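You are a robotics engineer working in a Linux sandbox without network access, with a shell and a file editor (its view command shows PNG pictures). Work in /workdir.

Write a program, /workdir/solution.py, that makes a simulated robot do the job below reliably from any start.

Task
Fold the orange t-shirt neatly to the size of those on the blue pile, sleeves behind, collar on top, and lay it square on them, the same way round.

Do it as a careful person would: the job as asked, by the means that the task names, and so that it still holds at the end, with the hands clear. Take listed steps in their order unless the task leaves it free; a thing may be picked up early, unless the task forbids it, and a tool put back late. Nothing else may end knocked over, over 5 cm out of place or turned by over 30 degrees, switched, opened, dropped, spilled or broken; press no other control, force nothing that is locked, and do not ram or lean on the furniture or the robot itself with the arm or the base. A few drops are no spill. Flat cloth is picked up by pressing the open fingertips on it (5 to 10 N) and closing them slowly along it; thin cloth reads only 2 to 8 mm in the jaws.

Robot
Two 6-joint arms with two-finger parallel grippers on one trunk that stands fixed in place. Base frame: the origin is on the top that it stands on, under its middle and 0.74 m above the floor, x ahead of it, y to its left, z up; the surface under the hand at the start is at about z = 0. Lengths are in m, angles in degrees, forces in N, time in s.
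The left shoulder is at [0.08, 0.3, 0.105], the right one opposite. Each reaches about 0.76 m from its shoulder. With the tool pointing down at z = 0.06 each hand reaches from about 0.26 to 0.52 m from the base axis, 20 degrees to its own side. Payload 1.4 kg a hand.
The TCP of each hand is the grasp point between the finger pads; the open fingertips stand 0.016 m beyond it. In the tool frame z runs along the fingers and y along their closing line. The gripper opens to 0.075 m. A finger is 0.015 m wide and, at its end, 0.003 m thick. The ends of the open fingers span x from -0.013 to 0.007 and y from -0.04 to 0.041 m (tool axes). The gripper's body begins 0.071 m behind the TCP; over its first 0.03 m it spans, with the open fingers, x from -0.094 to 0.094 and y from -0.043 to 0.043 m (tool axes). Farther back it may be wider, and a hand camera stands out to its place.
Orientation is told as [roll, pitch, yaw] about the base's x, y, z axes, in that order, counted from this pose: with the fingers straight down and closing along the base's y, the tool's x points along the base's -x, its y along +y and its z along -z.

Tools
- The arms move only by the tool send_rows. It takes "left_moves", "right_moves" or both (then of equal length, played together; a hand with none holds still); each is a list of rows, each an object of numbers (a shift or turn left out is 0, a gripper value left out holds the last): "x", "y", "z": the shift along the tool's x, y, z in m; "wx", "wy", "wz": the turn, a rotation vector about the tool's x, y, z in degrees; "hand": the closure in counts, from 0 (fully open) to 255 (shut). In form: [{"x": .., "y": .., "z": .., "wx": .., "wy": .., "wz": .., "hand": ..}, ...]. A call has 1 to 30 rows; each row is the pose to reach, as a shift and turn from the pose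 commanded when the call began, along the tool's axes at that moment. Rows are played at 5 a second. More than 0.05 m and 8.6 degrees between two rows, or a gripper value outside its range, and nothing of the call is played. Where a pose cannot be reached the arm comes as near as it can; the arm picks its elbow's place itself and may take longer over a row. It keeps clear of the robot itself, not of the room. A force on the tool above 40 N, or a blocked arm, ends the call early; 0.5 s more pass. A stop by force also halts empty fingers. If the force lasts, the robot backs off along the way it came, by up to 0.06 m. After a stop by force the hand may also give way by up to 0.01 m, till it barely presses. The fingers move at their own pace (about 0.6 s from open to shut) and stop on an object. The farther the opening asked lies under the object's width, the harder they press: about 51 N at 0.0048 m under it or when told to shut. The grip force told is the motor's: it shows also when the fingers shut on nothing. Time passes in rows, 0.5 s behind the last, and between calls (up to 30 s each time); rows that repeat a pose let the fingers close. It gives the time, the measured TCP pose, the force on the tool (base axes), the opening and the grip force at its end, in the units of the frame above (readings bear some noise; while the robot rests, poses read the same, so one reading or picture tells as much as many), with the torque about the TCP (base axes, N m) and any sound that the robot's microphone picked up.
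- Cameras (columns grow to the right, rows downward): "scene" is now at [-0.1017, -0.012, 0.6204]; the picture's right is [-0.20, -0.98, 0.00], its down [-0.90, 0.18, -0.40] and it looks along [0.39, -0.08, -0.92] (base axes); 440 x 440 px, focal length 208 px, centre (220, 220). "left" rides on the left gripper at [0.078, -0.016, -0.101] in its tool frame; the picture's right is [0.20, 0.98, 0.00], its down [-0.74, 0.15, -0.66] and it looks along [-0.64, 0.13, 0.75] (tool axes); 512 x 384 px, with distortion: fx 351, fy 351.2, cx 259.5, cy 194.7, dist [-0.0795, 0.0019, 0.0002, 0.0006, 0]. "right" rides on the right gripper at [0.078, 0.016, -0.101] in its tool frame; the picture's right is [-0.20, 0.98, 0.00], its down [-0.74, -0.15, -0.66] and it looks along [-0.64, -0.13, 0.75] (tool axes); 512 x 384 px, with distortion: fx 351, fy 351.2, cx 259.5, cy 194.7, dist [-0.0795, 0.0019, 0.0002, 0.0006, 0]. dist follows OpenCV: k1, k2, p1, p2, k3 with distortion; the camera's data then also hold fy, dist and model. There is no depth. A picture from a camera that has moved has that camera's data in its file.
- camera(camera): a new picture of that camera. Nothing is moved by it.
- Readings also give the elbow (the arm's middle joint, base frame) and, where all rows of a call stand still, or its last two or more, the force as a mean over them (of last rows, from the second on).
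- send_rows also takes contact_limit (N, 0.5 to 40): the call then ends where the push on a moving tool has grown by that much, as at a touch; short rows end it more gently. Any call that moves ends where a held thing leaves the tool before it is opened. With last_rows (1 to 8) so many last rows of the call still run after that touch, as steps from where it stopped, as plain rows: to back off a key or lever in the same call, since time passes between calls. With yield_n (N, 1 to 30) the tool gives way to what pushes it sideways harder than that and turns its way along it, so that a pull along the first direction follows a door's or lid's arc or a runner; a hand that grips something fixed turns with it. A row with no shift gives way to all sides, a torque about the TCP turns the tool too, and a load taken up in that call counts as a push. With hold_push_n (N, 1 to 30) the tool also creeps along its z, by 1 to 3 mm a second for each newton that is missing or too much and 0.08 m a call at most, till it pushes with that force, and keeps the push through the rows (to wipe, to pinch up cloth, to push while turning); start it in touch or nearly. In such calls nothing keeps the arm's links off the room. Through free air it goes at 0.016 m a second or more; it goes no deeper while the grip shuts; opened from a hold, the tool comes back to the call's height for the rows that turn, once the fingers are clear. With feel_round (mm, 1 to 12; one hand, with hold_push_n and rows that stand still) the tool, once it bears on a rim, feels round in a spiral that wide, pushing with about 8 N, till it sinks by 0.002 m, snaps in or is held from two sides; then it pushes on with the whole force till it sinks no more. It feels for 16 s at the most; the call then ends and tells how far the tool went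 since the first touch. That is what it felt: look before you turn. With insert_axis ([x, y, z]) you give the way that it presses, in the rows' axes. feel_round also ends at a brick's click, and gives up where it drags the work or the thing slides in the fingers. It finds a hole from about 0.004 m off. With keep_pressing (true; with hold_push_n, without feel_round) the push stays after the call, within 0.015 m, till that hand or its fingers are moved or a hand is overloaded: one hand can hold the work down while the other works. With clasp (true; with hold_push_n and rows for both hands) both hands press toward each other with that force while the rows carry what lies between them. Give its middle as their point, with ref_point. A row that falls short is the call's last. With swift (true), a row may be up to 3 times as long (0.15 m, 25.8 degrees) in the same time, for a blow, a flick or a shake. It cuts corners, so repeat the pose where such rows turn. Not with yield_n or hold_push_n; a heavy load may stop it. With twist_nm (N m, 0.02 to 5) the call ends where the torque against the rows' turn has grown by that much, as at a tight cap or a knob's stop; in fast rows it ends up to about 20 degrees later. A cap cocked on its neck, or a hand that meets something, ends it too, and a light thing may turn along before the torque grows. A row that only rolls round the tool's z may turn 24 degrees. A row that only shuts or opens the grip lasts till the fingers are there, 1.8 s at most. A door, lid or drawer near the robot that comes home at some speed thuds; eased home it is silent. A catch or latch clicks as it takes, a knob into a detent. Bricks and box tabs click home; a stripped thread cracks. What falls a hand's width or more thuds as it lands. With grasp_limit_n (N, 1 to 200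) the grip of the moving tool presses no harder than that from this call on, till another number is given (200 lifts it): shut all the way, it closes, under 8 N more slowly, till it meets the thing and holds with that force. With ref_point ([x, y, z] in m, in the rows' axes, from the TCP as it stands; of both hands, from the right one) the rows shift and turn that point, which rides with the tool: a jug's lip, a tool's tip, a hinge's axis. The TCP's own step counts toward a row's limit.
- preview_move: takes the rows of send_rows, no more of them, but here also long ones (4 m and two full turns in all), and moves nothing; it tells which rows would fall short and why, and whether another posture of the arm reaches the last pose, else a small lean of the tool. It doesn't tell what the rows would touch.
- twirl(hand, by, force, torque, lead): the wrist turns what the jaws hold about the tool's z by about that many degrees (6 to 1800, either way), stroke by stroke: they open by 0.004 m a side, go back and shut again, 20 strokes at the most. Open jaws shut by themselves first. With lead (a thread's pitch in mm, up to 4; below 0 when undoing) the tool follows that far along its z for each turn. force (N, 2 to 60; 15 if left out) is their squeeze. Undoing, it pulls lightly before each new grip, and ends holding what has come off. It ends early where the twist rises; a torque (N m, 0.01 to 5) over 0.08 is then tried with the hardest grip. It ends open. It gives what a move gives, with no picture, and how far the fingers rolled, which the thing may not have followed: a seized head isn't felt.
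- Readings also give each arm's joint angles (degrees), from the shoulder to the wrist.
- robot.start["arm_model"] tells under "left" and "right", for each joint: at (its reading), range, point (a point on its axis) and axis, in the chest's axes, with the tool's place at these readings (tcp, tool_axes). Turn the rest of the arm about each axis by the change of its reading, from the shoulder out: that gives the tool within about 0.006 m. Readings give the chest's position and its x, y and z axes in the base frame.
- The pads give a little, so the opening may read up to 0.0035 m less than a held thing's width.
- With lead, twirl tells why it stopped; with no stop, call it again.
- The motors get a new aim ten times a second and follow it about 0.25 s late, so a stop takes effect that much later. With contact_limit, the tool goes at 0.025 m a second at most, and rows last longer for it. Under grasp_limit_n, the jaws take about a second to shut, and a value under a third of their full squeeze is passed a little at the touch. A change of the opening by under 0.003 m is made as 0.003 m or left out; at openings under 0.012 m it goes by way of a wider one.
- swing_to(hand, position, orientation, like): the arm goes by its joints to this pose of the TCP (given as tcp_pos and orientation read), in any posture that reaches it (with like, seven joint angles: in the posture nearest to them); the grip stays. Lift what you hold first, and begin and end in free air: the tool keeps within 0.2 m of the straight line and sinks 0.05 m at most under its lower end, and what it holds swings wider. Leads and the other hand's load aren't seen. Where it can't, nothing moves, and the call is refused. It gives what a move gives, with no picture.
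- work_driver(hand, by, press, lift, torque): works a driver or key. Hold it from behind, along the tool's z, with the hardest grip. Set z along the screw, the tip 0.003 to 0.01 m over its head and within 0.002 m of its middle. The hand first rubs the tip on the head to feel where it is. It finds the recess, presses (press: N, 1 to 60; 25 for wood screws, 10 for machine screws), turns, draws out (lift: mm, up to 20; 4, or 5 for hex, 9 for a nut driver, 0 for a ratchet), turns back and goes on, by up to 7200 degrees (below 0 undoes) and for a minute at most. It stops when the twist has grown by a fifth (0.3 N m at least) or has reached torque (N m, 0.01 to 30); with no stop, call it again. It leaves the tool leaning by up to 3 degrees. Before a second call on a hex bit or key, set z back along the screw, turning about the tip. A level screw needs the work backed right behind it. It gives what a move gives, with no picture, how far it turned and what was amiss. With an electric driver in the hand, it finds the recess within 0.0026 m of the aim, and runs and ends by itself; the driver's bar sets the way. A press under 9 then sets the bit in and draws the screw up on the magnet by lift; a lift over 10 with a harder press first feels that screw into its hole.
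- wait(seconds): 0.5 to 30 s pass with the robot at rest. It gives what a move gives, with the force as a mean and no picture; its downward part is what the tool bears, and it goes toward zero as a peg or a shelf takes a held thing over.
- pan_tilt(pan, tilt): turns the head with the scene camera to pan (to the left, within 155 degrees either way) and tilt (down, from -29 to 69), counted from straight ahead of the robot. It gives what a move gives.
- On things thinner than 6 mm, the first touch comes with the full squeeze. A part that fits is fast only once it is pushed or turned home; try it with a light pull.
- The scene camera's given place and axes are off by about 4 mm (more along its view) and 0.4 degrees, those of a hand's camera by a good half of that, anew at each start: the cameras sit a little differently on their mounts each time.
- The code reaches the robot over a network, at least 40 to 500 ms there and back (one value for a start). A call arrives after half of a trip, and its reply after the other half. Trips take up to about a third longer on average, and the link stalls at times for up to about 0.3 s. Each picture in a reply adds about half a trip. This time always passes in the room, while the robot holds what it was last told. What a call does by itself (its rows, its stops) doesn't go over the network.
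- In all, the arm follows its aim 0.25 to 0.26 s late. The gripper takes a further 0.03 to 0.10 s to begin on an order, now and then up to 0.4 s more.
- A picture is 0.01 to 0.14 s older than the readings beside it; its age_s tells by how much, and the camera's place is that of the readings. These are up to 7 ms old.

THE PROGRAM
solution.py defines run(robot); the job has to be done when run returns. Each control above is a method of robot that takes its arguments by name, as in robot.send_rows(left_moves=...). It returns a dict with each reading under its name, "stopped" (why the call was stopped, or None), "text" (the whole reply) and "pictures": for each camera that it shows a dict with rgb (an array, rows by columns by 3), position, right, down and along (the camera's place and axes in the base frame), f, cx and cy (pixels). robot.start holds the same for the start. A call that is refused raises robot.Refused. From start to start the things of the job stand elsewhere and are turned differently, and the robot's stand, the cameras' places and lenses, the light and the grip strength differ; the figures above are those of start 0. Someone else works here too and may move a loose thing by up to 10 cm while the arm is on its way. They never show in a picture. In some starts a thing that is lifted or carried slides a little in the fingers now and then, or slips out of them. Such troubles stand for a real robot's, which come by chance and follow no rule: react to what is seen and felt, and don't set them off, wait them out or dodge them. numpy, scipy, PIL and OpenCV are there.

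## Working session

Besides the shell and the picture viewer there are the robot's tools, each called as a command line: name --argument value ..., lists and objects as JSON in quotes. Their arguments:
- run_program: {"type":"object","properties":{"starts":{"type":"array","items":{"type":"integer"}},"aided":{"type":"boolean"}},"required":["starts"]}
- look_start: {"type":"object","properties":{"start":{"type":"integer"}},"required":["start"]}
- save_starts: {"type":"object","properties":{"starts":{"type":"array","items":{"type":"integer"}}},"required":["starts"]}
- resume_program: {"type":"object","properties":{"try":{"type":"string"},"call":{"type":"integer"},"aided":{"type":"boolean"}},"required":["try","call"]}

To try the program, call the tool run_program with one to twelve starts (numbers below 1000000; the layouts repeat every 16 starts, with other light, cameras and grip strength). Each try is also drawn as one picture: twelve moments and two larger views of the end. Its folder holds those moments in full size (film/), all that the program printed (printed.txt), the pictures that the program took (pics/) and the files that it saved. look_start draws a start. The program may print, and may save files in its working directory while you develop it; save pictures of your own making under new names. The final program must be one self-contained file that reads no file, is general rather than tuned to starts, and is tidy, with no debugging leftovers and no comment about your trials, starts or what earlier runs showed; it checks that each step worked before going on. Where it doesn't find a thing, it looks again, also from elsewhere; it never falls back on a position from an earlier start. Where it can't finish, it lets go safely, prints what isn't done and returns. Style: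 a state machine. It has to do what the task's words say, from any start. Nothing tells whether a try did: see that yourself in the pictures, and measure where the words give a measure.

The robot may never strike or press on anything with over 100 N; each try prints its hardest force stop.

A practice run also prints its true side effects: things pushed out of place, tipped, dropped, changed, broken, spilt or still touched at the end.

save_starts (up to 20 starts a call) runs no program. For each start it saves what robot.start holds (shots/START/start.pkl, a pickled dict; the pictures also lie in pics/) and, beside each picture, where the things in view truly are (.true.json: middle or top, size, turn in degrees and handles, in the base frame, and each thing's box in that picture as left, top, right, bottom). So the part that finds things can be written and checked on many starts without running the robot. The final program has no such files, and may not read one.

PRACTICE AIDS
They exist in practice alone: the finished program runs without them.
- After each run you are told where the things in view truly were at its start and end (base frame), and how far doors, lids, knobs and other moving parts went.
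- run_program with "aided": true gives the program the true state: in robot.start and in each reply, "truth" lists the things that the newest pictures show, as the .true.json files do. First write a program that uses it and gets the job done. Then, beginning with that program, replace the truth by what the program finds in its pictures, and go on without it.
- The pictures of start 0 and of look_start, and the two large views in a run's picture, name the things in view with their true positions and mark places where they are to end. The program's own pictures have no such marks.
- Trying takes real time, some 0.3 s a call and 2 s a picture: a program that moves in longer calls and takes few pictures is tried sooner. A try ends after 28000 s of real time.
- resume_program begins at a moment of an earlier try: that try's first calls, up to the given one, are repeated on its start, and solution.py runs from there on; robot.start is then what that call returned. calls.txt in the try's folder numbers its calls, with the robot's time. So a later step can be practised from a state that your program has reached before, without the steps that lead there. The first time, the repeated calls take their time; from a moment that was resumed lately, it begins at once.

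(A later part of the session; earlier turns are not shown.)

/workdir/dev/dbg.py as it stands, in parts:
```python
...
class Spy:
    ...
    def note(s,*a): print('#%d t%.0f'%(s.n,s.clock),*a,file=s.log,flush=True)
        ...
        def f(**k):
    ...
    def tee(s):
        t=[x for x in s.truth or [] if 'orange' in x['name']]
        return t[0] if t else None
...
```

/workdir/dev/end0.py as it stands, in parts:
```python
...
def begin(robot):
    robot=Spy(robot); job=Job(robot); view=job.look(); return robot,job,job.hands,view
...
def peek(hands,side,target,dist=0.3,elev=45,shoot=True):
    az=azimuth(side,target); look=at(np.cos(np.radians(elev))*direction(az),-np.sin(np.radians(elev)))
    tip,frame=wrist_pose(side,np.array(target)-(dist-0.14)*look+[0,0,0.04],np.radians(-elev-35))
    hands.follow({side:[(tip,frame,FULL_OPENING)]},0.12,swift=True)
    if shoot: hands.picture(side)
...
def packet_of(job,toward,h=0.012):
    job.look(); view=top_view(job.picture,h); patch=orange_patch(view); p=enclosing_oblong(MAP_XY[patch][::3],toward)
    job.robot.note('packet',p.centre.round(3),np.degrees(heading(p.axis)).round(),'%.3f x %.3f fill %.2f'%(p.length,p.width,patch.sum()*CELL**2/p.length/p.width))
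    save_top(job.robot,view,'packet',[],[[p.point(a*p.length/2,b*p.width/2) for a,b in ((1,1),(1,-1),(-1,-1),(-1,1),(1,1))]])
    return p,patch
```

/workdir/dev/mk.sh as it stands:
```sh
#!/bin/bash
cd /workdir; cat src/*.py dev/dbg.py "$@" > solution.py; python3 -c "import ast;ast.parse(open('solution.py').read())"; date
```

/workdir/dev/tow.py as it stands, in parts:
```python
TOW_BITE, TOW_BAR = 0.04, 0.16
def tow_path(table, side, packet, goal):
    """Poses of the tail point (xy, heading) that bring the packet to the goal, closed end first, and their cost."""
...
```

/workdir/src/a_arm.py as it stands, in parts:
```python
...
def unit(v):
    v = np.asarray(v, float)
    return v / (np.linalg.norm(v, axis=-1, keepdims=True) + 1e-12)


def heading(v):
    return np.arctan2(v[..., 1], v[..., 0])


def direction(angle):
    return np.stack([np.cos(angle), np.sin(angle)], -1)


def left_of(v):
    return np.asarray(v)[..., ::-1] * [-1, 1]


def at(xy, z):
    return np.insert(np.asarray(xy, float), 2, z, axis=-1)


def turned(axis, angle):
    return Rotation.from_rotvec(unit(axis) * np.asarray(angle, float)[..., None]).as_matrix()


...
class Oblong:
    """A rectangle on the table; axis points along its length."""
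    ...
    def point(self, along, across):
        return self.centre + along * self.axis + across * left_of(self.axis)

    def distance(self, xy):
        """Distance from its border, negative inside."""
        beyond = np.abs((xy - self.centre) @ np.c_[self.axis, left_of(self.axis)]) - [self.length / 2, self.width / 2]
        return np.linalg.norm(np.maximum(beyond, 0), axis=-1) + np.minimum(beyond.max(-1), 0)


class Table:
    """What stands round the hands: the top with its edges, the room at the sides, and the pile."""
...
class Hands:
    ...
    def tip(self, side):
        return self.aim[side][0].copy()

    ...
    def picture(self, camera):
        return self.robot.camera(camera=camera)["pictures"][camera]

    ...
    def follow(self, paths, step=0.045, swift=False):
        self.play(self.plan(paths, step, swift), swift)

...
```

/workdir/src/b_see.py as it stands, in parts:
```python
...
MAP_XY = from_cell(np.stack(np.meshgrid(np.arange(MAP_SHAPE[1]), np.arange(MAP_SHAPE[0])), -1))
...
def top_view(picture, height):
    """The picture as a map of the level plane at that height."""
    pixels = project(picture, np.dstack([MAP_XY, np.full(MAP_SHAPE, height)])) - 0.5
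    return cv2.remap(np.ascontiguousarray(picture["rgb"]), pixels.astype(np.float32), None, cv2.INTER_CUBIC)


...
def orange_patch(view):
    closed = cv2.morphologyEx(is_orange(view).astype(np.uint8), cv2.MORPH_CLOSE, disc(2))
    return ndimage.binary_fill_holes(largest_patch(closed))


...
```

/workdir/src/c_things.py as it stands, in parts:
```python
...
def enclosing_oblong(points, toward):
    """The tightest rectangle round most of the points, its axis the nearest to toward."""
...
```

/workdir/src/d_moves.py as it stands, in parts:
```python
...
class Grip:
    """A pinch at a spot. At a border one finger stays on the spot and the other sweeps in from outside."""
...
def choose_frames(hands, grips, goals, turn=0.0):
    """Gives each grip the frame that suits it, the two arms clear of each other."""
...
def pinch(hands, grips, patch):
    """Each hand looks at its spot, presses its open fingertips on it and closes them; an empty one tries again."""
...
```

```bash
cd /workdir; nproc; ls runs | tail -5; grep -E "^#" runs/079_start33*/log.txt | cut -c1-200 | head -40; cat dev/cl.sh dev/cams.py dev/show.py dev/t_tow.py dev/ld.py
```

```text
2
075_start33
076_start33
077_start33
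078_start33
079_start33
#4 t222 pile [ 0.406 -0.183] 171.0 0.2115643867694297 0.1832728762298817 0.5720000000000001 {'left': np.float64(0.5), 'right': np.float64(0.366)} {'left': np.float64(0.49), 'right': np.float64(0.45599
#4 t222 TRUE mid [0.283 0.228] head -115 size 0.212 x 0.186 neck [0.354 0.326] hem [0.308 0.288] top 0.033 [([0.404, -0.183], 81.0), ([0.394, -0.181], 78.0)]
#4 t222 seen [0.285 0.226] -115.30140948635183 0.22469051771861703 0.20981677882329214
#4 t222 plan 1.0800402455290472 [  0. -20.]
#7 t230 shift right [ 0.006 -0.004] fit 0.79 lag [ 0.0023 -0.0015 -0.0005] tilt 4
#8 t232 touch {'right': ([0.0008, -0.0018, -0.0111], 5.2)}
#9 t235 held {'right': 0.0042}
#11 t237 hand [0.217 0.029] z 0.100 tail [0.27  0.179] ang -109
#11 t237 TRUE mid [0.23  0.084] head -113 size 0.181 x 0.171 neck [0.29  0.174] hem [0.246 0.13 ] top 0.128 [([0.404, -0.183], 81.0), ([0.394, -0.181], 78.0)]
#13 t239 hand [ 0.215 -0.112] z 0.100 tail [0.237 0.047] ang -98
#13 t239 TRUE mid [ 0.22  -0.056] head -103 size 0.181 x 0.169 neck [0.264 0.043] hem [ 0.228 -0.01 ] top 0.131 [([0.404, -0.183], 81.0), ([0.394, -0.181], 78.0)]
#15 t241 hand [ 0.265 -0.208] z 0.087 tail [ 0.237 -0.05 ] ang -80
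#15 t241 TRUE mid [ 0.24  -0.147] head -70 size 0.190 x 0.170 neck [ 0.221 -0.034] hem [ 0.22  -0.098] top 0.118 [([0.404, -0.183], 81.0), ([0.394, -0.181], 78.0)]
#17 t242 hand [ 0.351 -0.251] z 0.086 tail [ 0.263 -0.118] ang -56
#17 t242 TRUE mid [ 0.294 -0.203] head -42 size 0.191 x 0.169 neck [ 0.228 -0.112] hem [ 0.248 -0.169] top 0.117 [([0.405, -0.184], 82.0), ([0.394, -0.181], 78.0)]
#19 t244 hand [ 0.44 -0.25] z 0.086 tail [ 0.307 -0.162] ang -34
#19 t244 TRUE mid [ 0.37  -0.219] head -24 size 0.199 x 0.171 neck [ 0.282 -0.157] hem [ 0.306 -0.204] top 0.116 [([0.405, -0.184], 82.0), ([0.394, -0.181], 78.0)]
#21 t246 hand [ 0.473 -0.216] z 0.086 tail [ 0.32 -0.17] ang -17
#21 t246 TRUE mid [ 0.398 -0.21 ] head -9 size 0.195 x 0.177 neck [ 0.288 -0.172] hem [ 0.336 -0.214] top 0.12 [([0.405, -0.184], 82.0), ([0.394, -0.181], 78.0)]
#23 t248 hand [ 0.478 -0.195] z 0.086 tail [ 0.32 -0.17] ang -9
#23 t248 TRUE mid [ 0.404 -0.199] head -0 size 0.195 x 0.178 neck [ 0.291 -0.177] hem [ 0.344 -0.213] top 0.12 [([0.405, -0.184], 82.0), ([0.394, -0.181], 78.0)]
#27 t252 packet [ 0.408 -0.194] -1.0 0.246 x 0.192 fill 0.98
#27 t252 TRUE mid [ 0.409 -0.196] head 1 size 0.205 x 0.177 neck [ 0.291 -0.177] hem [ 0.344 -0.212] top 0.092 [([0.405, -0.184], 82.0), ([0.394, -0.181], 78.0)]
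#29 t256 touch z 0.0497 [-0.0014  0.0003 -0.0057] [2.2, 0.7, 3.4]
#30 t257 end [ 0.0006  0.006  -0.0063] [0.3, -1.6, 3.0]
#33 t260 packet [ 0.408 -0.193] -0.0 0.247 x 0.192 fill 0.98
#33 t260 TRUE mid [ 0.409 -0.196] head 1 size 0.206 x 0.177 neck [ 0.291 -0.177] hem [ 0.345 -0.212] top 0.093 [([0.405, -0.184], 82.0), ([0.394, -0.181], 78.0)]
#35 t264 touch z 0.0497 [-0.0012  0.0004 -0.0057] [1.2, 0.5, 3.7]
#36 t265 end [-0.0139 -0.0007 -0.0047] [3.5, 0.4, 3.6]
#39 t268 packet [ 0.401 -0.19 ] -3.0 0.248 x 0.193 fill 0.98
#39 t268 TRUE mid [ 0.402 -0.196] head -2 size 0.208 x 0.177 neck [ 0.285 -0.173] hem [ 0.339 -0.21 ] top 0.093 [([0.402, -0.183], 81.0), ([0.391, -0.18], 77.0)]
#!/bin/bash
# cl.sh H first : notes + all pictures of the newest run from call 'first' on (scene pictures as top zoom)
cd /workdir; d=$(ls -d runs/* | tail -1); echo $d
grep -E "^#|STOP|REFUSED|\| [a-z]|Trouble" $d/log.txt | awk -v f=${2:-0} '{n=$1; sub("#","",n); if (n+0>=f) print}' | sed -E 's/np.float[0-9]+//g; s/([0-9]\.[0-9]{4})[0-9]+/\1/g' | cut -c1-220
items=$(grep -E "^  [0-9]+ camera" $d/log.txt | awk -v f=${2:-0} '{if ($1+0>=f) printf "%s%s ", ($5=="scene"?"z":""), $1}')
python3 dev/show.py $(pwd)/$d $1 $items
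import sys,glob,pickle,cv2,numpy as np
ims=[]
for a in sys.argv[2:]:
    r,n=a.split(':'); p=pickle.load(open(glob.glob(f'/workdir/runs/{r}_*/cam{int(n):03d}.pkl')[0],'rb'))['pic']; im=p['rgb'][...,::-1]
    if 'dist' in p: im=im[::-1,::-1]
    H=int(sys.argv[1]); im=cv2.resize(im,(H*4//3,H),interpolation=cv2.INTER_AREA); cv2.putText(im,a,(3,14),0,0.5,(0,255,255),1); ims.append(im)
c=min(len(ims),1800//(H*4//3)); ims+=[ims[0]*0]*(-len(ims)%c)
cv2.imwrite('/tmp/a.png',np.vstack([np.hstack(ims[i:i+c]) for i in range(0,len(ims),c)]))
# show.py RUN_DIR items: cam numbers; 'zN' gives a top zoom
import sys,pickle
sys.path.insert(0,'/workdir/dev')
from zoom import *
import glob
d=glob.glob('/workdir/runs/'+sys.argv[1]+'*')[0] if not sys.argv[1].startswith('/') else sys.argv[1]
ims=[]; H=int(sys.argv[2])
for a in sys.argv[3:]:
    if a[0]=='z': im=zoom(f'{d}/cam{int(a[1:]):03d}.pkl',X=(0.07,0.62),Y=(-0.45,0.42))
    else:
        p=pickle.load(open(f'{d}/cam{int(a):03d}.pkl','rb'))['pic']; im=p['rgb'][...,::-1]
        if 'dist' in p: im=im[::-1,::-1]
    k=H/im.shape[0]; im=cv2.resize(im,None,fx=k,fy=k,interpolation=cv2.INTER_AREA if k<1 else cv2.INTER_CUBIC); cv2.putText(im,a,(3,14),0,0.5,(0,255,255),1); ims.append(im)
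rows=[[]]
for im in ims:
    if sum(i.shape[1] for i in rows[-1])+im.shape[1]>1800: rows.append([])
    rows[-1].append(im)
rows=[np.hstack(r) for r in rows]; w=max(r.shape[1] for r in rows)
cv2.imwrite('/tmp/a.png',np.vstack([np.pad(r,((0,0),(0,w-r.shape[1]),(0,0))) for r in rows]))
exec(open('/workdir/dev/ld.py').read()); exec(open('/workdir/dev/tow.py').read())
def setup(k):
    s,t=shot(k); b=[x for x in t if 'blue' in x['name']][0]; T=Table(); measure_table(T,s['pictures']['scene']) 
    T.pile=Oblong(b['centre'][:2],direction(np.radians(b['yaw']+90)),0.229,0.189); return T,s
def rect(o): return [o.point(a*o.length/2,b*o.width/2) for a,b in ((1,1),(1,-1),(-1,-1),(-1,1))]
if __name__=='__main__':
    ims=[]
    for k in range(16):
        T,s=setup(k); P=Planner(T); sh=as_held(P.fold_hold,np.array([[0,0],[0,0.425]]))[0]; neck,hem=P.fold_lay.place(sh); a=unit(neck-hem)
        packet=Oblong(hem+(0.1+0.1)*a,a,0.225,0.195); goal=Oblong(T.pile.centre,-T.pile.axis,0.225,0.195)
        t0=time.time(); R=[tow_path(T,s_,packet,goal)+(s_,) for s_ in SIDES]; tails,ang,c,sw,side=min(R,key=lambda r:r[2])
        im=np.full(MAP_SHAPE+(3,),90,np.uint8); poly(im,[[0,T.edge['left']],[T.far,T.edge['left']],[T.far,-T.edge['right']],[0,-T.edge['right']]],(0,0,0))
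        for f in ROBOT_FEET: poly(im,rect(f),(0,0,0))
        poly(im,rect(Oblong((neck+hem)/2,a,0.425,0.18)),(0,200,0))
        for i in range(0,31,5): poly(im,rect(Oblong(tails[i]+(TOW_BAR+TOW_BITE-0.1125)*direction(ang[i]),direction(ang[i]),0.225,0.195)),(0,120,255))
        poly(im,rect(T.pile),(255,100,0)); poly(im,tails+TOW_BAR*direction(ang),(255,255,255),False); poly(im,tails,(0,255,255),False)
        im=cv2.resize(im[40:420,40:560],(440,322),interpolation=cv2.INTER_AREA); label(im,'%d %s c%.2f sw %s'%(k,side,c,sw.round())); ims.append(im)
    grid(ims,4)
import pickle,glob,json,sys,time
for f in sorted(glob.glob('/workdir/src/*.py')): exec(compile(open(f).read(),f,'exec'))
def shot(k):
    s=pickle.load(open(f'/workdir/shots/{k}/start.pkl','rb'))
    t=json.load(open(glob.glob(f'/workdir/shots/{k}/**/*scene*.true.json',recursive=True)[0]))
    return s,(t if isinstance(t,list) else t.get('things',t))
def grid(ims,cols,out='/tmp/a.png'):
    ims=list(ims); ims+=[ims[0]*0]*(-len(ims)%cols)
    cv2.imwrite(out,np.vstack([np.hstack(ims[i:i+cols]) for i in range(0,len(ims),cols)]))
def label(im,t,y=12):
    cv2.putText(im,t,(2,y),0,0.42,(0,0,0),3); cv2.putText(im,t,(2,y),0,0.42,(0,255,255),1)
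def poly(im,P,c=(255,255,255),closed=True): cv2.polylines(im,[(to_cell(np.array(P)[:,:2])*8).round().astype(np.int32)],closed,c,1,cv2.LINE_AA,3)
```

```bash
cd /workdir; cat > dev/t_bar.py <<'E'
exec(open('/workdir/dev/ld.py').read()); exec(open('/workdir/dev/tow.py').read())
import re
L=open(glob.glob('/workdir/runs/079_*/log.txt')[0]).read()
T=Table(); T.far=0.572; T.edge={'left':0.5,'right':0.366}; T.pile=Oblong([0.406,-0.183],direction(np.radians(171)),0.2116,0.1833)
p=Oblong([0.285,0.226],direction(np.radians(-115.3)),0.2247,0.21); goal=Oblong(T.pile.centre,-T.pile.axis,p.length,p.width)
tails,ang,c,sw=tow_path(T,'right',p,goal); H=tails+TOW_BAR*direction(ang)
true=[-113,-103,-70,-42,-24,-9,0]; idx=[8,12,16,20,24,28,30]
for bar in (0.09,0.1,0.11,0.12,0.13,0.14,0.16):
    t=H[0]-bar*direction(ang[0]); out=[]
    for k in range(1,31):
        for s in np.linspace(0,1,21)[1:]:
            h=H[k-1]+s*(H[k]-H[k-1]); t=h-bar*unit(h-t)
        if k in idx: out.append(np.degrees(heading(h-t)))
    print(bar,np.round(np.array(out)-true))
E
python3 dev/t_bar.py; cat runs/079_start33/calls.txt | tail -30 | cut -c1-120 | head -8
```

```text
0.09 [ 6. 11.  0.  2. 10. 19. 22.]
0.1 [ 6. 10. -1. -1.  7. 14. 17.]
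0.11 [ 5.  9. -3. -3.  4. 10. 12.]
0.12 [ 5.  8. -5. -6.  1.  6.  7.]
0.13 [ 4.  7. -6. -8. -2.  2.  3.]
0.14 [  4.   6.  -8. -10.  -5.  -1.  -1.]
0.16 [  4.   5. -10. -15. -10.  -8.  -9.]
138 236.8 s send_rows
139 236.9 s camera
140 239.2 s send_rows
141 239.4 s camera
142 240.9 s send_rows
143 241.0 s camera
144 242.5 s send_rows
145 242.7 s camera
```

```bash
cd /workdir; sed -i 's/TOW_BITE, TOW_BAR = 0.04, 0.16/TOW_BITE, TOW_BAR = 0.04, 0.13/' dev/tow.py
cat > dev/e7.py <<'E'
RUN=int(os.getcwd().split('/')[-1][:3]) if 'runs' in os.getcwd() else 0
def true_pose(robot):
    t=robot.tee(); c=np.array(t['corners'])[:,:2]; n=np.array(t['neck'])[:2]; h=np.array(t['own_corners'])[:2,:2].mean(0); m=c.mean(0)
    e=[c[1]-c[0]+c[2]-c[3],c[2]-c[1]+c[3]-c[0]]; e=max(e+[-e[0],-e[1]],key=lambda v:unit(v)@(m-n)); w=abs((c[2]-c[0])@left_of(unit(e)))
    b=[x for x in robot.truth if 'blue' in x['name']]; L=np.linalg.norm(e)/2
    robot.note('TRUE mid',m.round(3),'head %.0f'%np.degrees(heading(e)),'size %.3f x %.3f'%(L,w),'tail',(m-(L/2-0.045)*unit(e)).round(3),'neck',n,'top',t['top_z'],[(x['centre'][:2],x['yaw']) for x in b[:1]])
    return m,heading(e),n
def footprint(picture,floor):
    return orange_patch(top_view(picture,floor+0.024))&orange_patch(top_view(picture,floor+0.008))
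def rear_of(patch,hand):
    cloth=MAP_XY[patch]; middle=cloth.mean(0)
    for _ in range(4):
        behind=(hand-cloth)@unit(hand-middle); middle=cloth[behind>np.percentile(behind,99)-0.086].mean(0)
    return middle
def run(robot):
    robot,job,hands,view=begin(robot)
    try:
        pile=job.table.pile; side='right'
        patch=footprint(job.picture,0); p=enclosing_oblong(MAP_XY[patch][::3],[-0.4,-1]); a=p.axis
        true_pose(robot); robot.note('seen',p.centre.round(3),np.degrees(heading(a)),p.length,p.width,rear_of(patch,p.point(0.07,0)))
        g=-pile.axis; goal=Oblong(pile.centre-0.02*g,g,p.length,p.width)
        tails,ang,c,sw=tow_path(job.table,side,p,goal); robot.note('plan',c,sw,'tail goal',tails[-1]); H=tails+TOW_BAR*direction(ang)
        grips={side:Grip(p.point(p.length/2-TOW_BITE,0),-a,opening=0.055,slack=10)}
        choose_frames(hands,grips,{side:H[-1]},ang[-1]-ang[0]); pinch(hands,grips,orange_patch(top_view(job.picture,0.012))); F=grips[side].frame
        front=np.stack([H+0.04*direction(ang)+k*0.1*left_of(direction(ang)) for k in (-1,0,1)],1)
        gap=np.minimum.accumulate(pile.distance(front).min(1)); Z=np.interp(gap,(-0.07,-0.02,0.04,0.1),(0.09,0.1,0.1,0.04))
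        pose=lambda xy,z,t:(at(xy,z),turned([0,0,1],t-ang[0])@F,None)
        n=np.argmax(np.linalg.norm(tails-tails[-1],axis=1)<0.04)
        hands.follow({side:[pose(H[k],Z[k],ang[k]) for k in range(5,n+1)]},0.03)
        def peek_tail():
            pic=hands.picture('scene'); pa=footprint(pic,0.042); t=rear_of(pa,hands.tip(side)[:2]); true_pose(robot)
            o=enclosing_oblong(MAP_XY[pa][::3],hands.tip(side)[:2]-t)
            robot.note('tail seen',t.round(3),'hand',hands.tip(side).round(3),'dir %.0f'%np.degrees(heading(hands.tip(side)[:2]-t)),'dist %.3f'%np.linalg.norm(hands.tip(side)[:2]-t),'obl',o.centre.round(3),'%.0f %.3f %.3f'%(np.degrees(heading(o.axis)),o.length,o.width)); return t,o
        robot.note('planned',tails[n],np.degrees(ang[n])); t,o=peek_tail()
        want=pile.centre-(p.length/2-0.045+0.02)*g; h=hands.tip(side)[:2]; now=heading(h-t); tm=h-TOW_BAR*direction(now); d=want-t; steer=heading(d); robot.note('want',want,d,np.degrees(steer))
        path=[pose(tm+TOW_BAR*direction(x),0.09,x) for x in np.linspace(now,steer,4)[1:]]+[pose(tm+d+TOW_BAR*direction(x),0.09,x) for x in np.linspace(steer,heading(g),5)]
        hands.follow({side:path},0.03); t,o=peek_tail()
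        hands.follow({side:[pose(hands.tip(side)[:2]+0.01*g,0.06,heading(g))]},0.03); t,o=peek_tail()
        fwd=(pile.centre-(p.length/2-0.045)*g-t)@g; nrm=left_of(g); et=(t-pile.centre)@nrm; ef=(o.point(o.length/2-0.04,0)-pile.centre)@nrm
        robot.note('fwd %.3f et %.3f ef %.3f'%(fwd,et,ef))
        hands.follow({side:[pose(hands.tip(side)[:2]+fwd*g+(0.5*et-ef)*nrm,0.056,heading(g))]},0.015); t,o=peek_tail()
        h=hands.tip(side)[:2]
        if RUN%2: seq=((0,0.056,0.03),(0,0.058,0.04),(0.0,0.062,0.04),(0.03,0.062,0.04),(0.06,0.06,0.04),(0.07,0.11,0.04))
        else: seq=((0,0.056,0.03),(0,0.058,0.05),(0.01,0.075,0.05),(0.035,0.075,0.05),(0.07,0.068,0.05),(0.08,0.11,0.05))
        hands.follow({side:[(at(h+q*g,z),None,op) for q,z,op in seq]},0.02)
        packet_of(job,g,0.06); true_pose(robot)
        peek(hands,'left',at(pile.centre,0.05),0.3,30)
    except Exception as e:
        robot.note('EXC',traceback.format_exc()); print('EXC',e)
E
dev/mk.sh dev/end0.py dev/tow.py dev/e7.py
```

```text
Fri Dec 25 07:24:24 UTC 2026
```

resume_program --try "078_start33" --call 128 --aided true

```text
start 33: the program ran to its end; ended at 256 s after 22 calls; force stops 0; side effects: none; picture: runs/080_start33/film.png
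truly, at the start (base frame, m): orange t-shirt middle [0.357, 0.169, 0.028], its own corners (two of the hem, then the upper outer ends) [[0.418, 0.147, 0.002], [0.396, 0.236, 0.002], [0.367, 0.265, 0.001], [0.395, 0.084, 0.001]], the middle of its top edge [0.258, 0.197, 0.002], 20% lying open; folded blue t-shirt middle [0.404, -0.183, 0.031], turned 81.0 degrees; folded blue t-shirt middle [0.394, -0.181, 0.01], turned 78.0 degrees
truly, at the end (base frame, m): orange t-shirt middle [0.415, -0.185, 0.053], its own corners (two of the hem, then the upper outer ends) [[0.33, -0.228, 0.048], [0.351, -0.14, 0.05], [0.395, -0.201, 0.046], [0.365, -0.154, 0.059]], the middle of its top edge [0.298, -0.141, 0.043], 31% lying open; folded blue t-shirt middle [0.404, -0.183, 0.031], turned 81.0 degrees; folded blue t-shirt middle [0.394, -0.181, 0.01], turned 78.0 degrees
```

resume_program --try "078_start33" --call 128 --aided true

```text
start 33: the program ran to its end; ended at 254 s after 22 calls; force stops 0; side effects: none; picture: runs/081_start33/film.png
truly, at the start (base frame, m): orange t-shirt middle [0.357, 0.169, 0.028], its own corners (two of the hem, then the upper outer ends) [[0.418, 0.147, 0.002], [0.396, 0.236, 0.002], [0.367, 0.265, 0.001], [0.395, 0.084, 0.001]], the middle of its top edge [0.258, 0.197, 0.002], 20% lying open; folded blue t-shirt middle [0.404, -0.183, 0.031], turned 81.0 degrees; folded blue t-shirt middle [0.394, -0.181, 0.01], turned 78.0 degrees
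truly, at the end (base frame, m): orange t-shirt middle [0.415, -0.189, 0.053], its own corners (two of the hem, then the upper outer ends) [[0.33, -0.23, 0.048], [0.351, -0.147, 0.05], [0.394, -0.207, 0.046], [0.365, -0.158, 0.058]], the middle of its top edge [0.297, -0.144, 0.043], 31% lying open; folded blue t-shirt middle [0.404, -0.183, 0.031], turned 81.0 degrees; folded blue t-shirt middle [0.394, -0.181, 0.01], turned 78.0 degrees
```

```bash
cd /workdir; ls -la --time-style=full-iso runs/08*/log.txt runs/08*/cam00*.pkl; for d in runs/08*; do grep -E "^#|STOP|REFUSED" $d/log.txt | sed -E 's/np.float[0-9]+//g; s/([0-9]\.[0-9]{4})[0-9]+/\1/g' | cut -c1-200| tail -n +2; done
```

```text
-rw-r--r-- 1 agent agent 582057 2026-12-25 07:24:38.539955302 +0000 runs/080_start33/cam004.pkl
-rw-r--r-- 1 agent agent 591189 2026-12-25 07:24:51.318983718 +0000 runs/080_start33/cam007.pkl
-rw-r--r-- 1 agent agent   4787 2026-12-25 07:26:45.727248152 +0000 runs/080_start33/log.txt
-rw-r--r-- 1 agent agent 582057 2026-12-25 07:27:34.308378296 +0000 runs/081_start33/cam004.pkl
-rw-r--r-- 1 agent agent 591189 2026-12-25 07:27:46.434574727 +0000 runs/081_start33/cam007.pkl
-rw-r--r-- 1 agent agent   4778 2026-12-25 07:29:41.611452816 +0000 runs/081_start33/log.txt
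#4 t222 TRUE mid [0.283 0.228] head -115 size 0.212 x 0.186 tail [0.309 0.283] neck [0.354 0.326] top 0.033 [([0.404, -0.183], 81.0)]
#4 t222 seen [0.285 0.227] -116.3014 0.2166 0.2038 [0.3155 0.2822]
#4 t222 plan 1.1450 [  0. -20.] tail goal [ 0.3256 -0.1701]
#7 t233 shift right [ 0.002 -0.006] fit 0.76 lag [ 0.0032 -0.0018 -0.0004] tilt 4
#8 t235 touch {'right': ([0.0017, -0.001, -0.0109], 5.9)}
#9 t237 held {'right': 0.0038}
#10 t243 planned [ 0.3007 -0.1523] -41.6977
#11 t243 TRUE mid [ 0.332 -0.184] head -39 size 0.192 x 0.174 tail [ 0.292 -0.152] neck [ 0.278 -0.104] top 0.121 [([0.404, -0.183], 81.0)]
#11 t243 tail seen [ 0.278 -0.141] hand [ 0.398 -0.239  0.09 ] dir -39 dist 0.154 obl [ 0.342 -0.189] -36 0.249 0.197
#11 t243 want [ 0.3239 -0.1698] [ 0.0458 -0.0284] -31.8461
#13 t246 TRUE mid [ 0.394 -0.189] head -16 size 0.187 x 0.185 tail [ 0.348 -0.175] neck [ 0.294 -0.137] top 0.125 [([0.394, -0.181], 78.0)]
#13 t246 tail seen [ 0.333 -0.164] hand [ 0.471 -0.207  0.09 ] dir -17 dist 0.144 obl [ 0.41  -0.189] -15 0.254 0.196
#15 t247 TRUE mid [ 0.401 -0.187] head -14 size 0.198 x 0.183 tail [ 0.349 -0.174] neck [ 0.294 -0.137] top 0.098 [([0.394, -0.181], 78.0)]
#15 t247 tail seen [ 0.333 -0.163] hand [ 0.481 -0.208  0.06 ] dir -17 dist 0.154 obl [ 0.402 -0.183] -14 0.234 0.197
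#15 t247 fwd 0.012 et 0.008 ef -0.007
#17 t249 TRUE mid [ 0.408 -0.186] head -11 size 0.201 x 0.184 tail [ 0.354 -0.175] neck [ 0.298 -0.141] top 0.091 [([0.404, -0.183], 81.0)]
#17 t249 tail seen [ 0.339 -0.167] hand [ 0.494 -0.2    0.056] dir -12 dist 0.159 obl [ 0.409 -0.182] -11 0.235 0.198
#20 t254 packet [ 0.41  -0.182] -10.0 0.251 x 0.200 fill 0.97
#20 t254 TRUE mid [ 0.411 -0.186] head -11 size 0.206 x 0.186 tail [ 0.354 -0.175] neck [ 0.298 -0.141] top 0.082 [([0.404, -0.183], 81.0)]
#4 t222 TRUE mid [0.283 0.228] head -115 size 0.212 x 0.186 tail [0.309 0.283] neck [0.354 0.326] top 0.033 [([0.404, -0.183], 81.0)]
#4 t222 seen [0.285 0.226] -115.8014 0.2155 0.2043 [0.3155 0.2822]
#4 t222 plan 1.1312 [  0. -20.] tail goal [ 0.3251 -0.1700]
#7 t231 shift right [ 0.004 -0.006] fit 0.76 lag [ 0.002  -0.0015  0.    ] tilt 4
#8 t233 touch {'right': ([0.0035, -0.0015, -0.0104], 4.9)}
#9 t236 held {'right': 0.0044}
#10 t241 planned [ 0.2961   -0.1448] -48.9500
#11 t241 TRUE mid [ 0.328 -0.183] head -47 size 0.199 x 0.170 tail [ 0.291 -0.143] neck [ 0.283 -0.093] top 0.122 [([0.404, -0.183], 81.0)]
#11 t241 tail seen [ 0.276 -0.133] hand [ 0.382 -0.243  0.09 ] dir -46 dist 0.152 obl [ 0.333 -0.185] -44 0.244 0.198
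#11 t241 want [ 0.3245 -0.1699] [ 0.0484 -0.0371] -37.4877
#13 t244 TRUE mid [ 0.397 -0.192] head -15 size 0.193 x 0.178 tail [ 0.347 -0.178] neck [ 0.296 -0.14 ] top 0.127 [([0.404, -0.183], 81.0)]
#13 t244 tail seen [ 0.335 -0.168] hand [ 0.468 -0.208  0.09 ] dir -16 dist 0.139 obl [ 0.412 -0.19 ] -15 0.252 0.192
#15 t246 TRUE mid [ 0.402 -0.19 ] head -13 size 0.201 x 0.179 tail [ 0.348 -0.177] neck [ 0.297 -0.141] top 0.101 [([0.404, -0.183], 81.0)]
#15 t246 tail seen [ 0.336 -0.167] hand [ 0.478 -0.209  0.06 ] dir -17 dist 0.148 obl [ 0.403 -0.185] -14 0.230 0.195
#15 t246 fwd 0.009 et 0.005 ef -0.007
#17 t247 TRUE mid [ 0.408 -0.19 ] head -11 size 0.205 x 0.181 tail [ 0.352 -0.179] neck [ 0.297 -0.144] top 0.093 [([0.404, -0.183], 81.0)]
#17 t247 tail seen [ 0.338 -0.169] hand [ 0.489 -0.201  0.056] dir -12 dist 0.154 obl [ 0.407 -0.184] -11 0.232 0.196
#20 t252 packet [ 0.409 -0.185] -10.0 0.248 x 0.197 fill 0.98
#20 t252 TRUE mid [ 0.41 -0.19] head -11 size 0.209 x 0.184 tail [ 0.352 -0.179] neck [ 0.297 -0.144] top 0.081 [([0.404, -0.183], 81.0)]
```

```bash
cd /workdir; python3 dev/cams.py 420 080:22 081:22 080:20 && python3 - <<'E'
import cv2,numpy as np
a=cv2.imread('/tmp/a.png'); f=cv2.imread('/workdir/runs/080_start33/film.png'); print(f.shape)
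h=f.shape[0]; b=f[int(h*0.5):]; b=cv2.resize(b,(a.shape[1],int(b.shape[0]*a.shape[1]/b.shape[1])),interpolation=cv2.INTER_AREA)
cv2.imwrite('/tmp/a.png',np.vstack([a,b]))
E
```

```text
(1000, 1280, 3)
```

View /tmp/a.png

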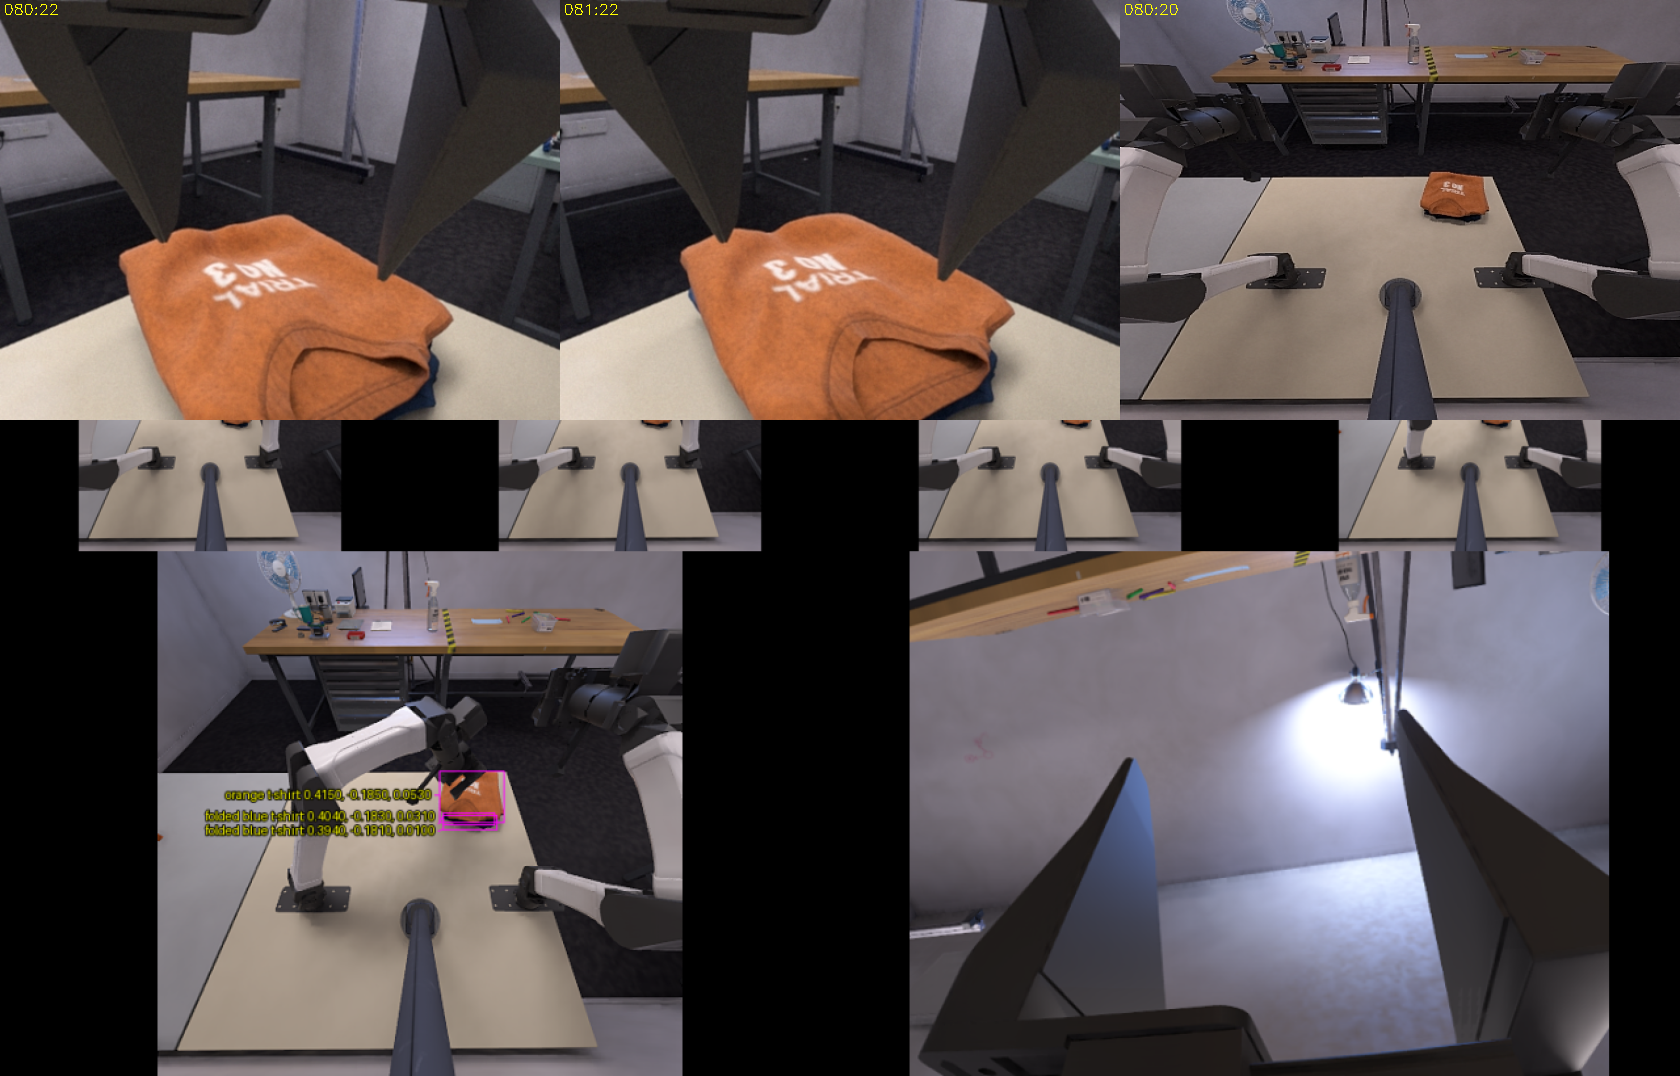

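```bash
cd /workdir; cat dev/dig.sh dev/sheet.py; for d in runs/068_*; do echo -n "$(basename $d): "; ls $d/t*.jpg | sed -E 's/.*t[0-9]+_//; s/.jpg//' | tr '\n' ' '; echo; grep -E "TROUBLE|FOLD1|STRIP" $d/log.txt | sed -E 's/np.float[0-9]+//g; s/([0-9]\.[0-9]{3})[0-9]+/\1/g' | cut -c1-130 | sed 's/^/      /'; done
```

```text
#!/bin/bash
# dig.sh RUN START [from] : log digest
grep -hE "^#|STOP" /workdir/runs/$1_*start$2/log.txt | sed -E 's/np.float[0-9]+//g; s/([0-9]\.[0-9]{4})[0-9]+/\1/g' | grep -v "STATE assess\|holds {}\|corners" | awk -v f=${3:-0} -v t=${4:-9999} '{n=$1; sub("#","",n); if (n+0>=f && n+0<=t) print}' | cut -c1-230
import sys,glob,cv2,numpy as np,re
# sheet.py RUN pattern width starts... : one row per start
run,pat,w=sys.argv[1],sys.argv[2],int(sys.argv[3]); starts=sys.argv[4:] or sorted((d.split('start')[-1] for d in glob.glob(f'/workdir/runs/{run}_*')),key=int)
cols=1760//w; cells=[]
for s in starts:
    fs=[f for f in sorted(glob.glob(f'/workdir/runs/{run}_*start{s}/t*.jpg')) if re.search(pat,f.split('/')[-1])]
    row=[]
    for f in fs:
        im=cv2.imread(f); h=int(w*0.72); k=min(w/im.shape[1],h/im.shape[0]); im=cv2.resize(im,None,fx=k,fy=k,interpolation=cv2.INTER_AREA if k<1 else cv2.INTER_CUBIC)[:h,:w]
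        c=np.zeros((h,w,3),np.uint8); c[:im.shape[0],:im.shape[1]]=im
        t=f's{s} '+f.split('/')[-1][1:-4]; cv2.putText(c,t,(2,12),0,0.45,(0,0,0),3); cv2.putText(c,t,(2,12),0,0.45,(0,255,255),1); row.append(c)
    cells.append(row)
n=max(map(len,cells)); blank=np.zeros((int(w*0.72),w,3),np.uint8)
if n<=cols//2 or n==1:
    flat=[c for r in cells for c in r+[blank]*(n-len(r))]; cols=cols//n*n
else:
    cols=min(cols,n); flat=[c for r in cells for c in r+[blank]*(-len(r)%cols)]
flat+=[blank]*(-len(flat)%cols)
cv2.imwrite('/tmp/a.png',np.vstack([np.hstack(flat[i:i+cols]) for i in range(0,len(flat),cols)]))
068_start32: spre_0.28D spre_0.34U turn23_0.90D spre_0.94U turn32_0.73U spre_0.98U turn10_0.81U turn23_1.02D 
068_start33: spre_0.26U spre_0.27U turn32_0.70U turn21_1.07D turn30_1.23D fold_0.90U second_0.87 strip 
      #15 t32 TROUBLE the fingers keep closing on nothing
      #96 t169 FOLD1 fit 0.87 edge [0.105 0.103] dev 0.003 sleeve -0.244 0.116 hem -0.156 0.430
      #106 t184 STRIP [0.27  0.194] -117.0 0.429 x 0.198 fill 1.00
068_start34: spre_0.27U spre_0.27U spre_0.50D fold_1.39U second_0.69 turn30_0.69D spre_0.66U spre_0.39D spre_0.48D 
      #12 t24 TROUBLE a move ended early: stopped in row 14 (left hand): the held thing left the tool; the commanded pose is now the mea
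      #59 t101 FOLD1 fit 0.69 edge [0.089 0.125] dev 0.003 sleeve -0.240 0.121 hem -0.183 0.395
      #88 t144 TROUBLE a move ended early: stopped in row 6 (left hand): the held thing left the tool; the commanded pose is now the mea
068_start35: spre_0.26U spre_0.26U spre_0.25U spre_0.60D turn30_0.77U turn30_0.95U turn30_0.85U turn30_0.87U 
      #15 t33 TROUBLE the fingers keep closing on nothing
      #28 t58 TROUBLE the fingers keep closing on nothing
068_start37: spre_0.27U spre_0.74D spre_0.50U turn45_0.76D turn23_0.83D turn21_1.09D turn30_1.10D fold_0.95U 
068_start39: spre_0.26U spre_0.27U spre_0.58U turn21_0.93D turn30_0.85D turn21_0.85U turn30_0.85D fold_0.83U second_0.78 
      #15 t30 TROUBLE the fingers keep closing on nothing
      #125 t201 FOLD1 fit 0.78 edge [0.098 0.093] dev 0.005 sleeve -0.232 0.147 hem -0.158 0.417
068_start40: spre_0.26U spre_0.28U turn32_1.08U turn21_1.31D turn30_0.92D fold_0.85U second_0.43 spre_0.60D spre_0.54D 
      #15 t30 TROUBLE the fingers keep closing on nothing
      #110 t186 FOLD1 fit 0.43 edge [0.092 0.113] dev 0.007 sleeve -0.214 0.163 hem -0.180 0.356
068_start41: spre_0.26U spre_0.66D spre_0.47U spre_0.52D turn32_0.85D turn30_1.03U turn21_1.14D turn30_1.16D fold_0.90U 
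      #134 t224 TROUBLE the fingers keep closing on nothing
068_start42: spre_0.25U spre_0.29D turn01_0.67D spre_0.78U spre_0.42D spre_0.82U turn12_0.83D turn23_0.79U 
      #13 t28 TROUBLE a move ended early: stopped in row 8 (left hand): the held thing left the tool; the commanded pose is now the meas
068_start43: spre_0.30D spre_0.67D turn10_0.67U turn21_0.68D turn30_0.87D turn23_0.91U turn23_0.92U spre_0.93U spre_0.60D 
      #103 t168 TROUBLE the fingers keep closing on nothing
      #105 t171 TROUBLE a move ended early: it fell short
068_start44: spre_0.29D spre_0.64U turn45_0.71D turn23_0.94D fold_1.00U second_0.82 strip 
      #83 t140 FOLD1 fit 0.82 edge [0.119 0.102] dev 0.004 sleeve -0.246 0.113 hem -0.142 0.405
      #93 t156 STRIP [ 0.301 -0.085] 110.0 0.401 x 0.192 fill 1.00
068_start45: spre_0.26U spre_0.28U spre_0.65U spre_0.64U spre_0.65U spre_0.66U spre_0.71U spre_0.71U 
      #15 t32 TROUBLE a move ended early: stopped in row 9 (left hand): the force on the tool passed its limit at 40 N (the readings are
      #48 t88 TROUBLE the fingers keep closing on nothing
      #63 t114 TROUBLE the fingers keep closing on nothing
      #78 t140 TROUBLE the fingers keep closing on nothing
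      #93 t164 TROUBLE the fingers keep closing on nothing
      #108 t190 TROUBLE the fingers keep closing on nothing
      #123 t215 TROUBLE the fingers keep closing on nothing
```

```bash
cd /workdir; python3 dev/sheet.py 068 . 220 32 34 35 39 40 42 43 45
```

```text
(no output)
```

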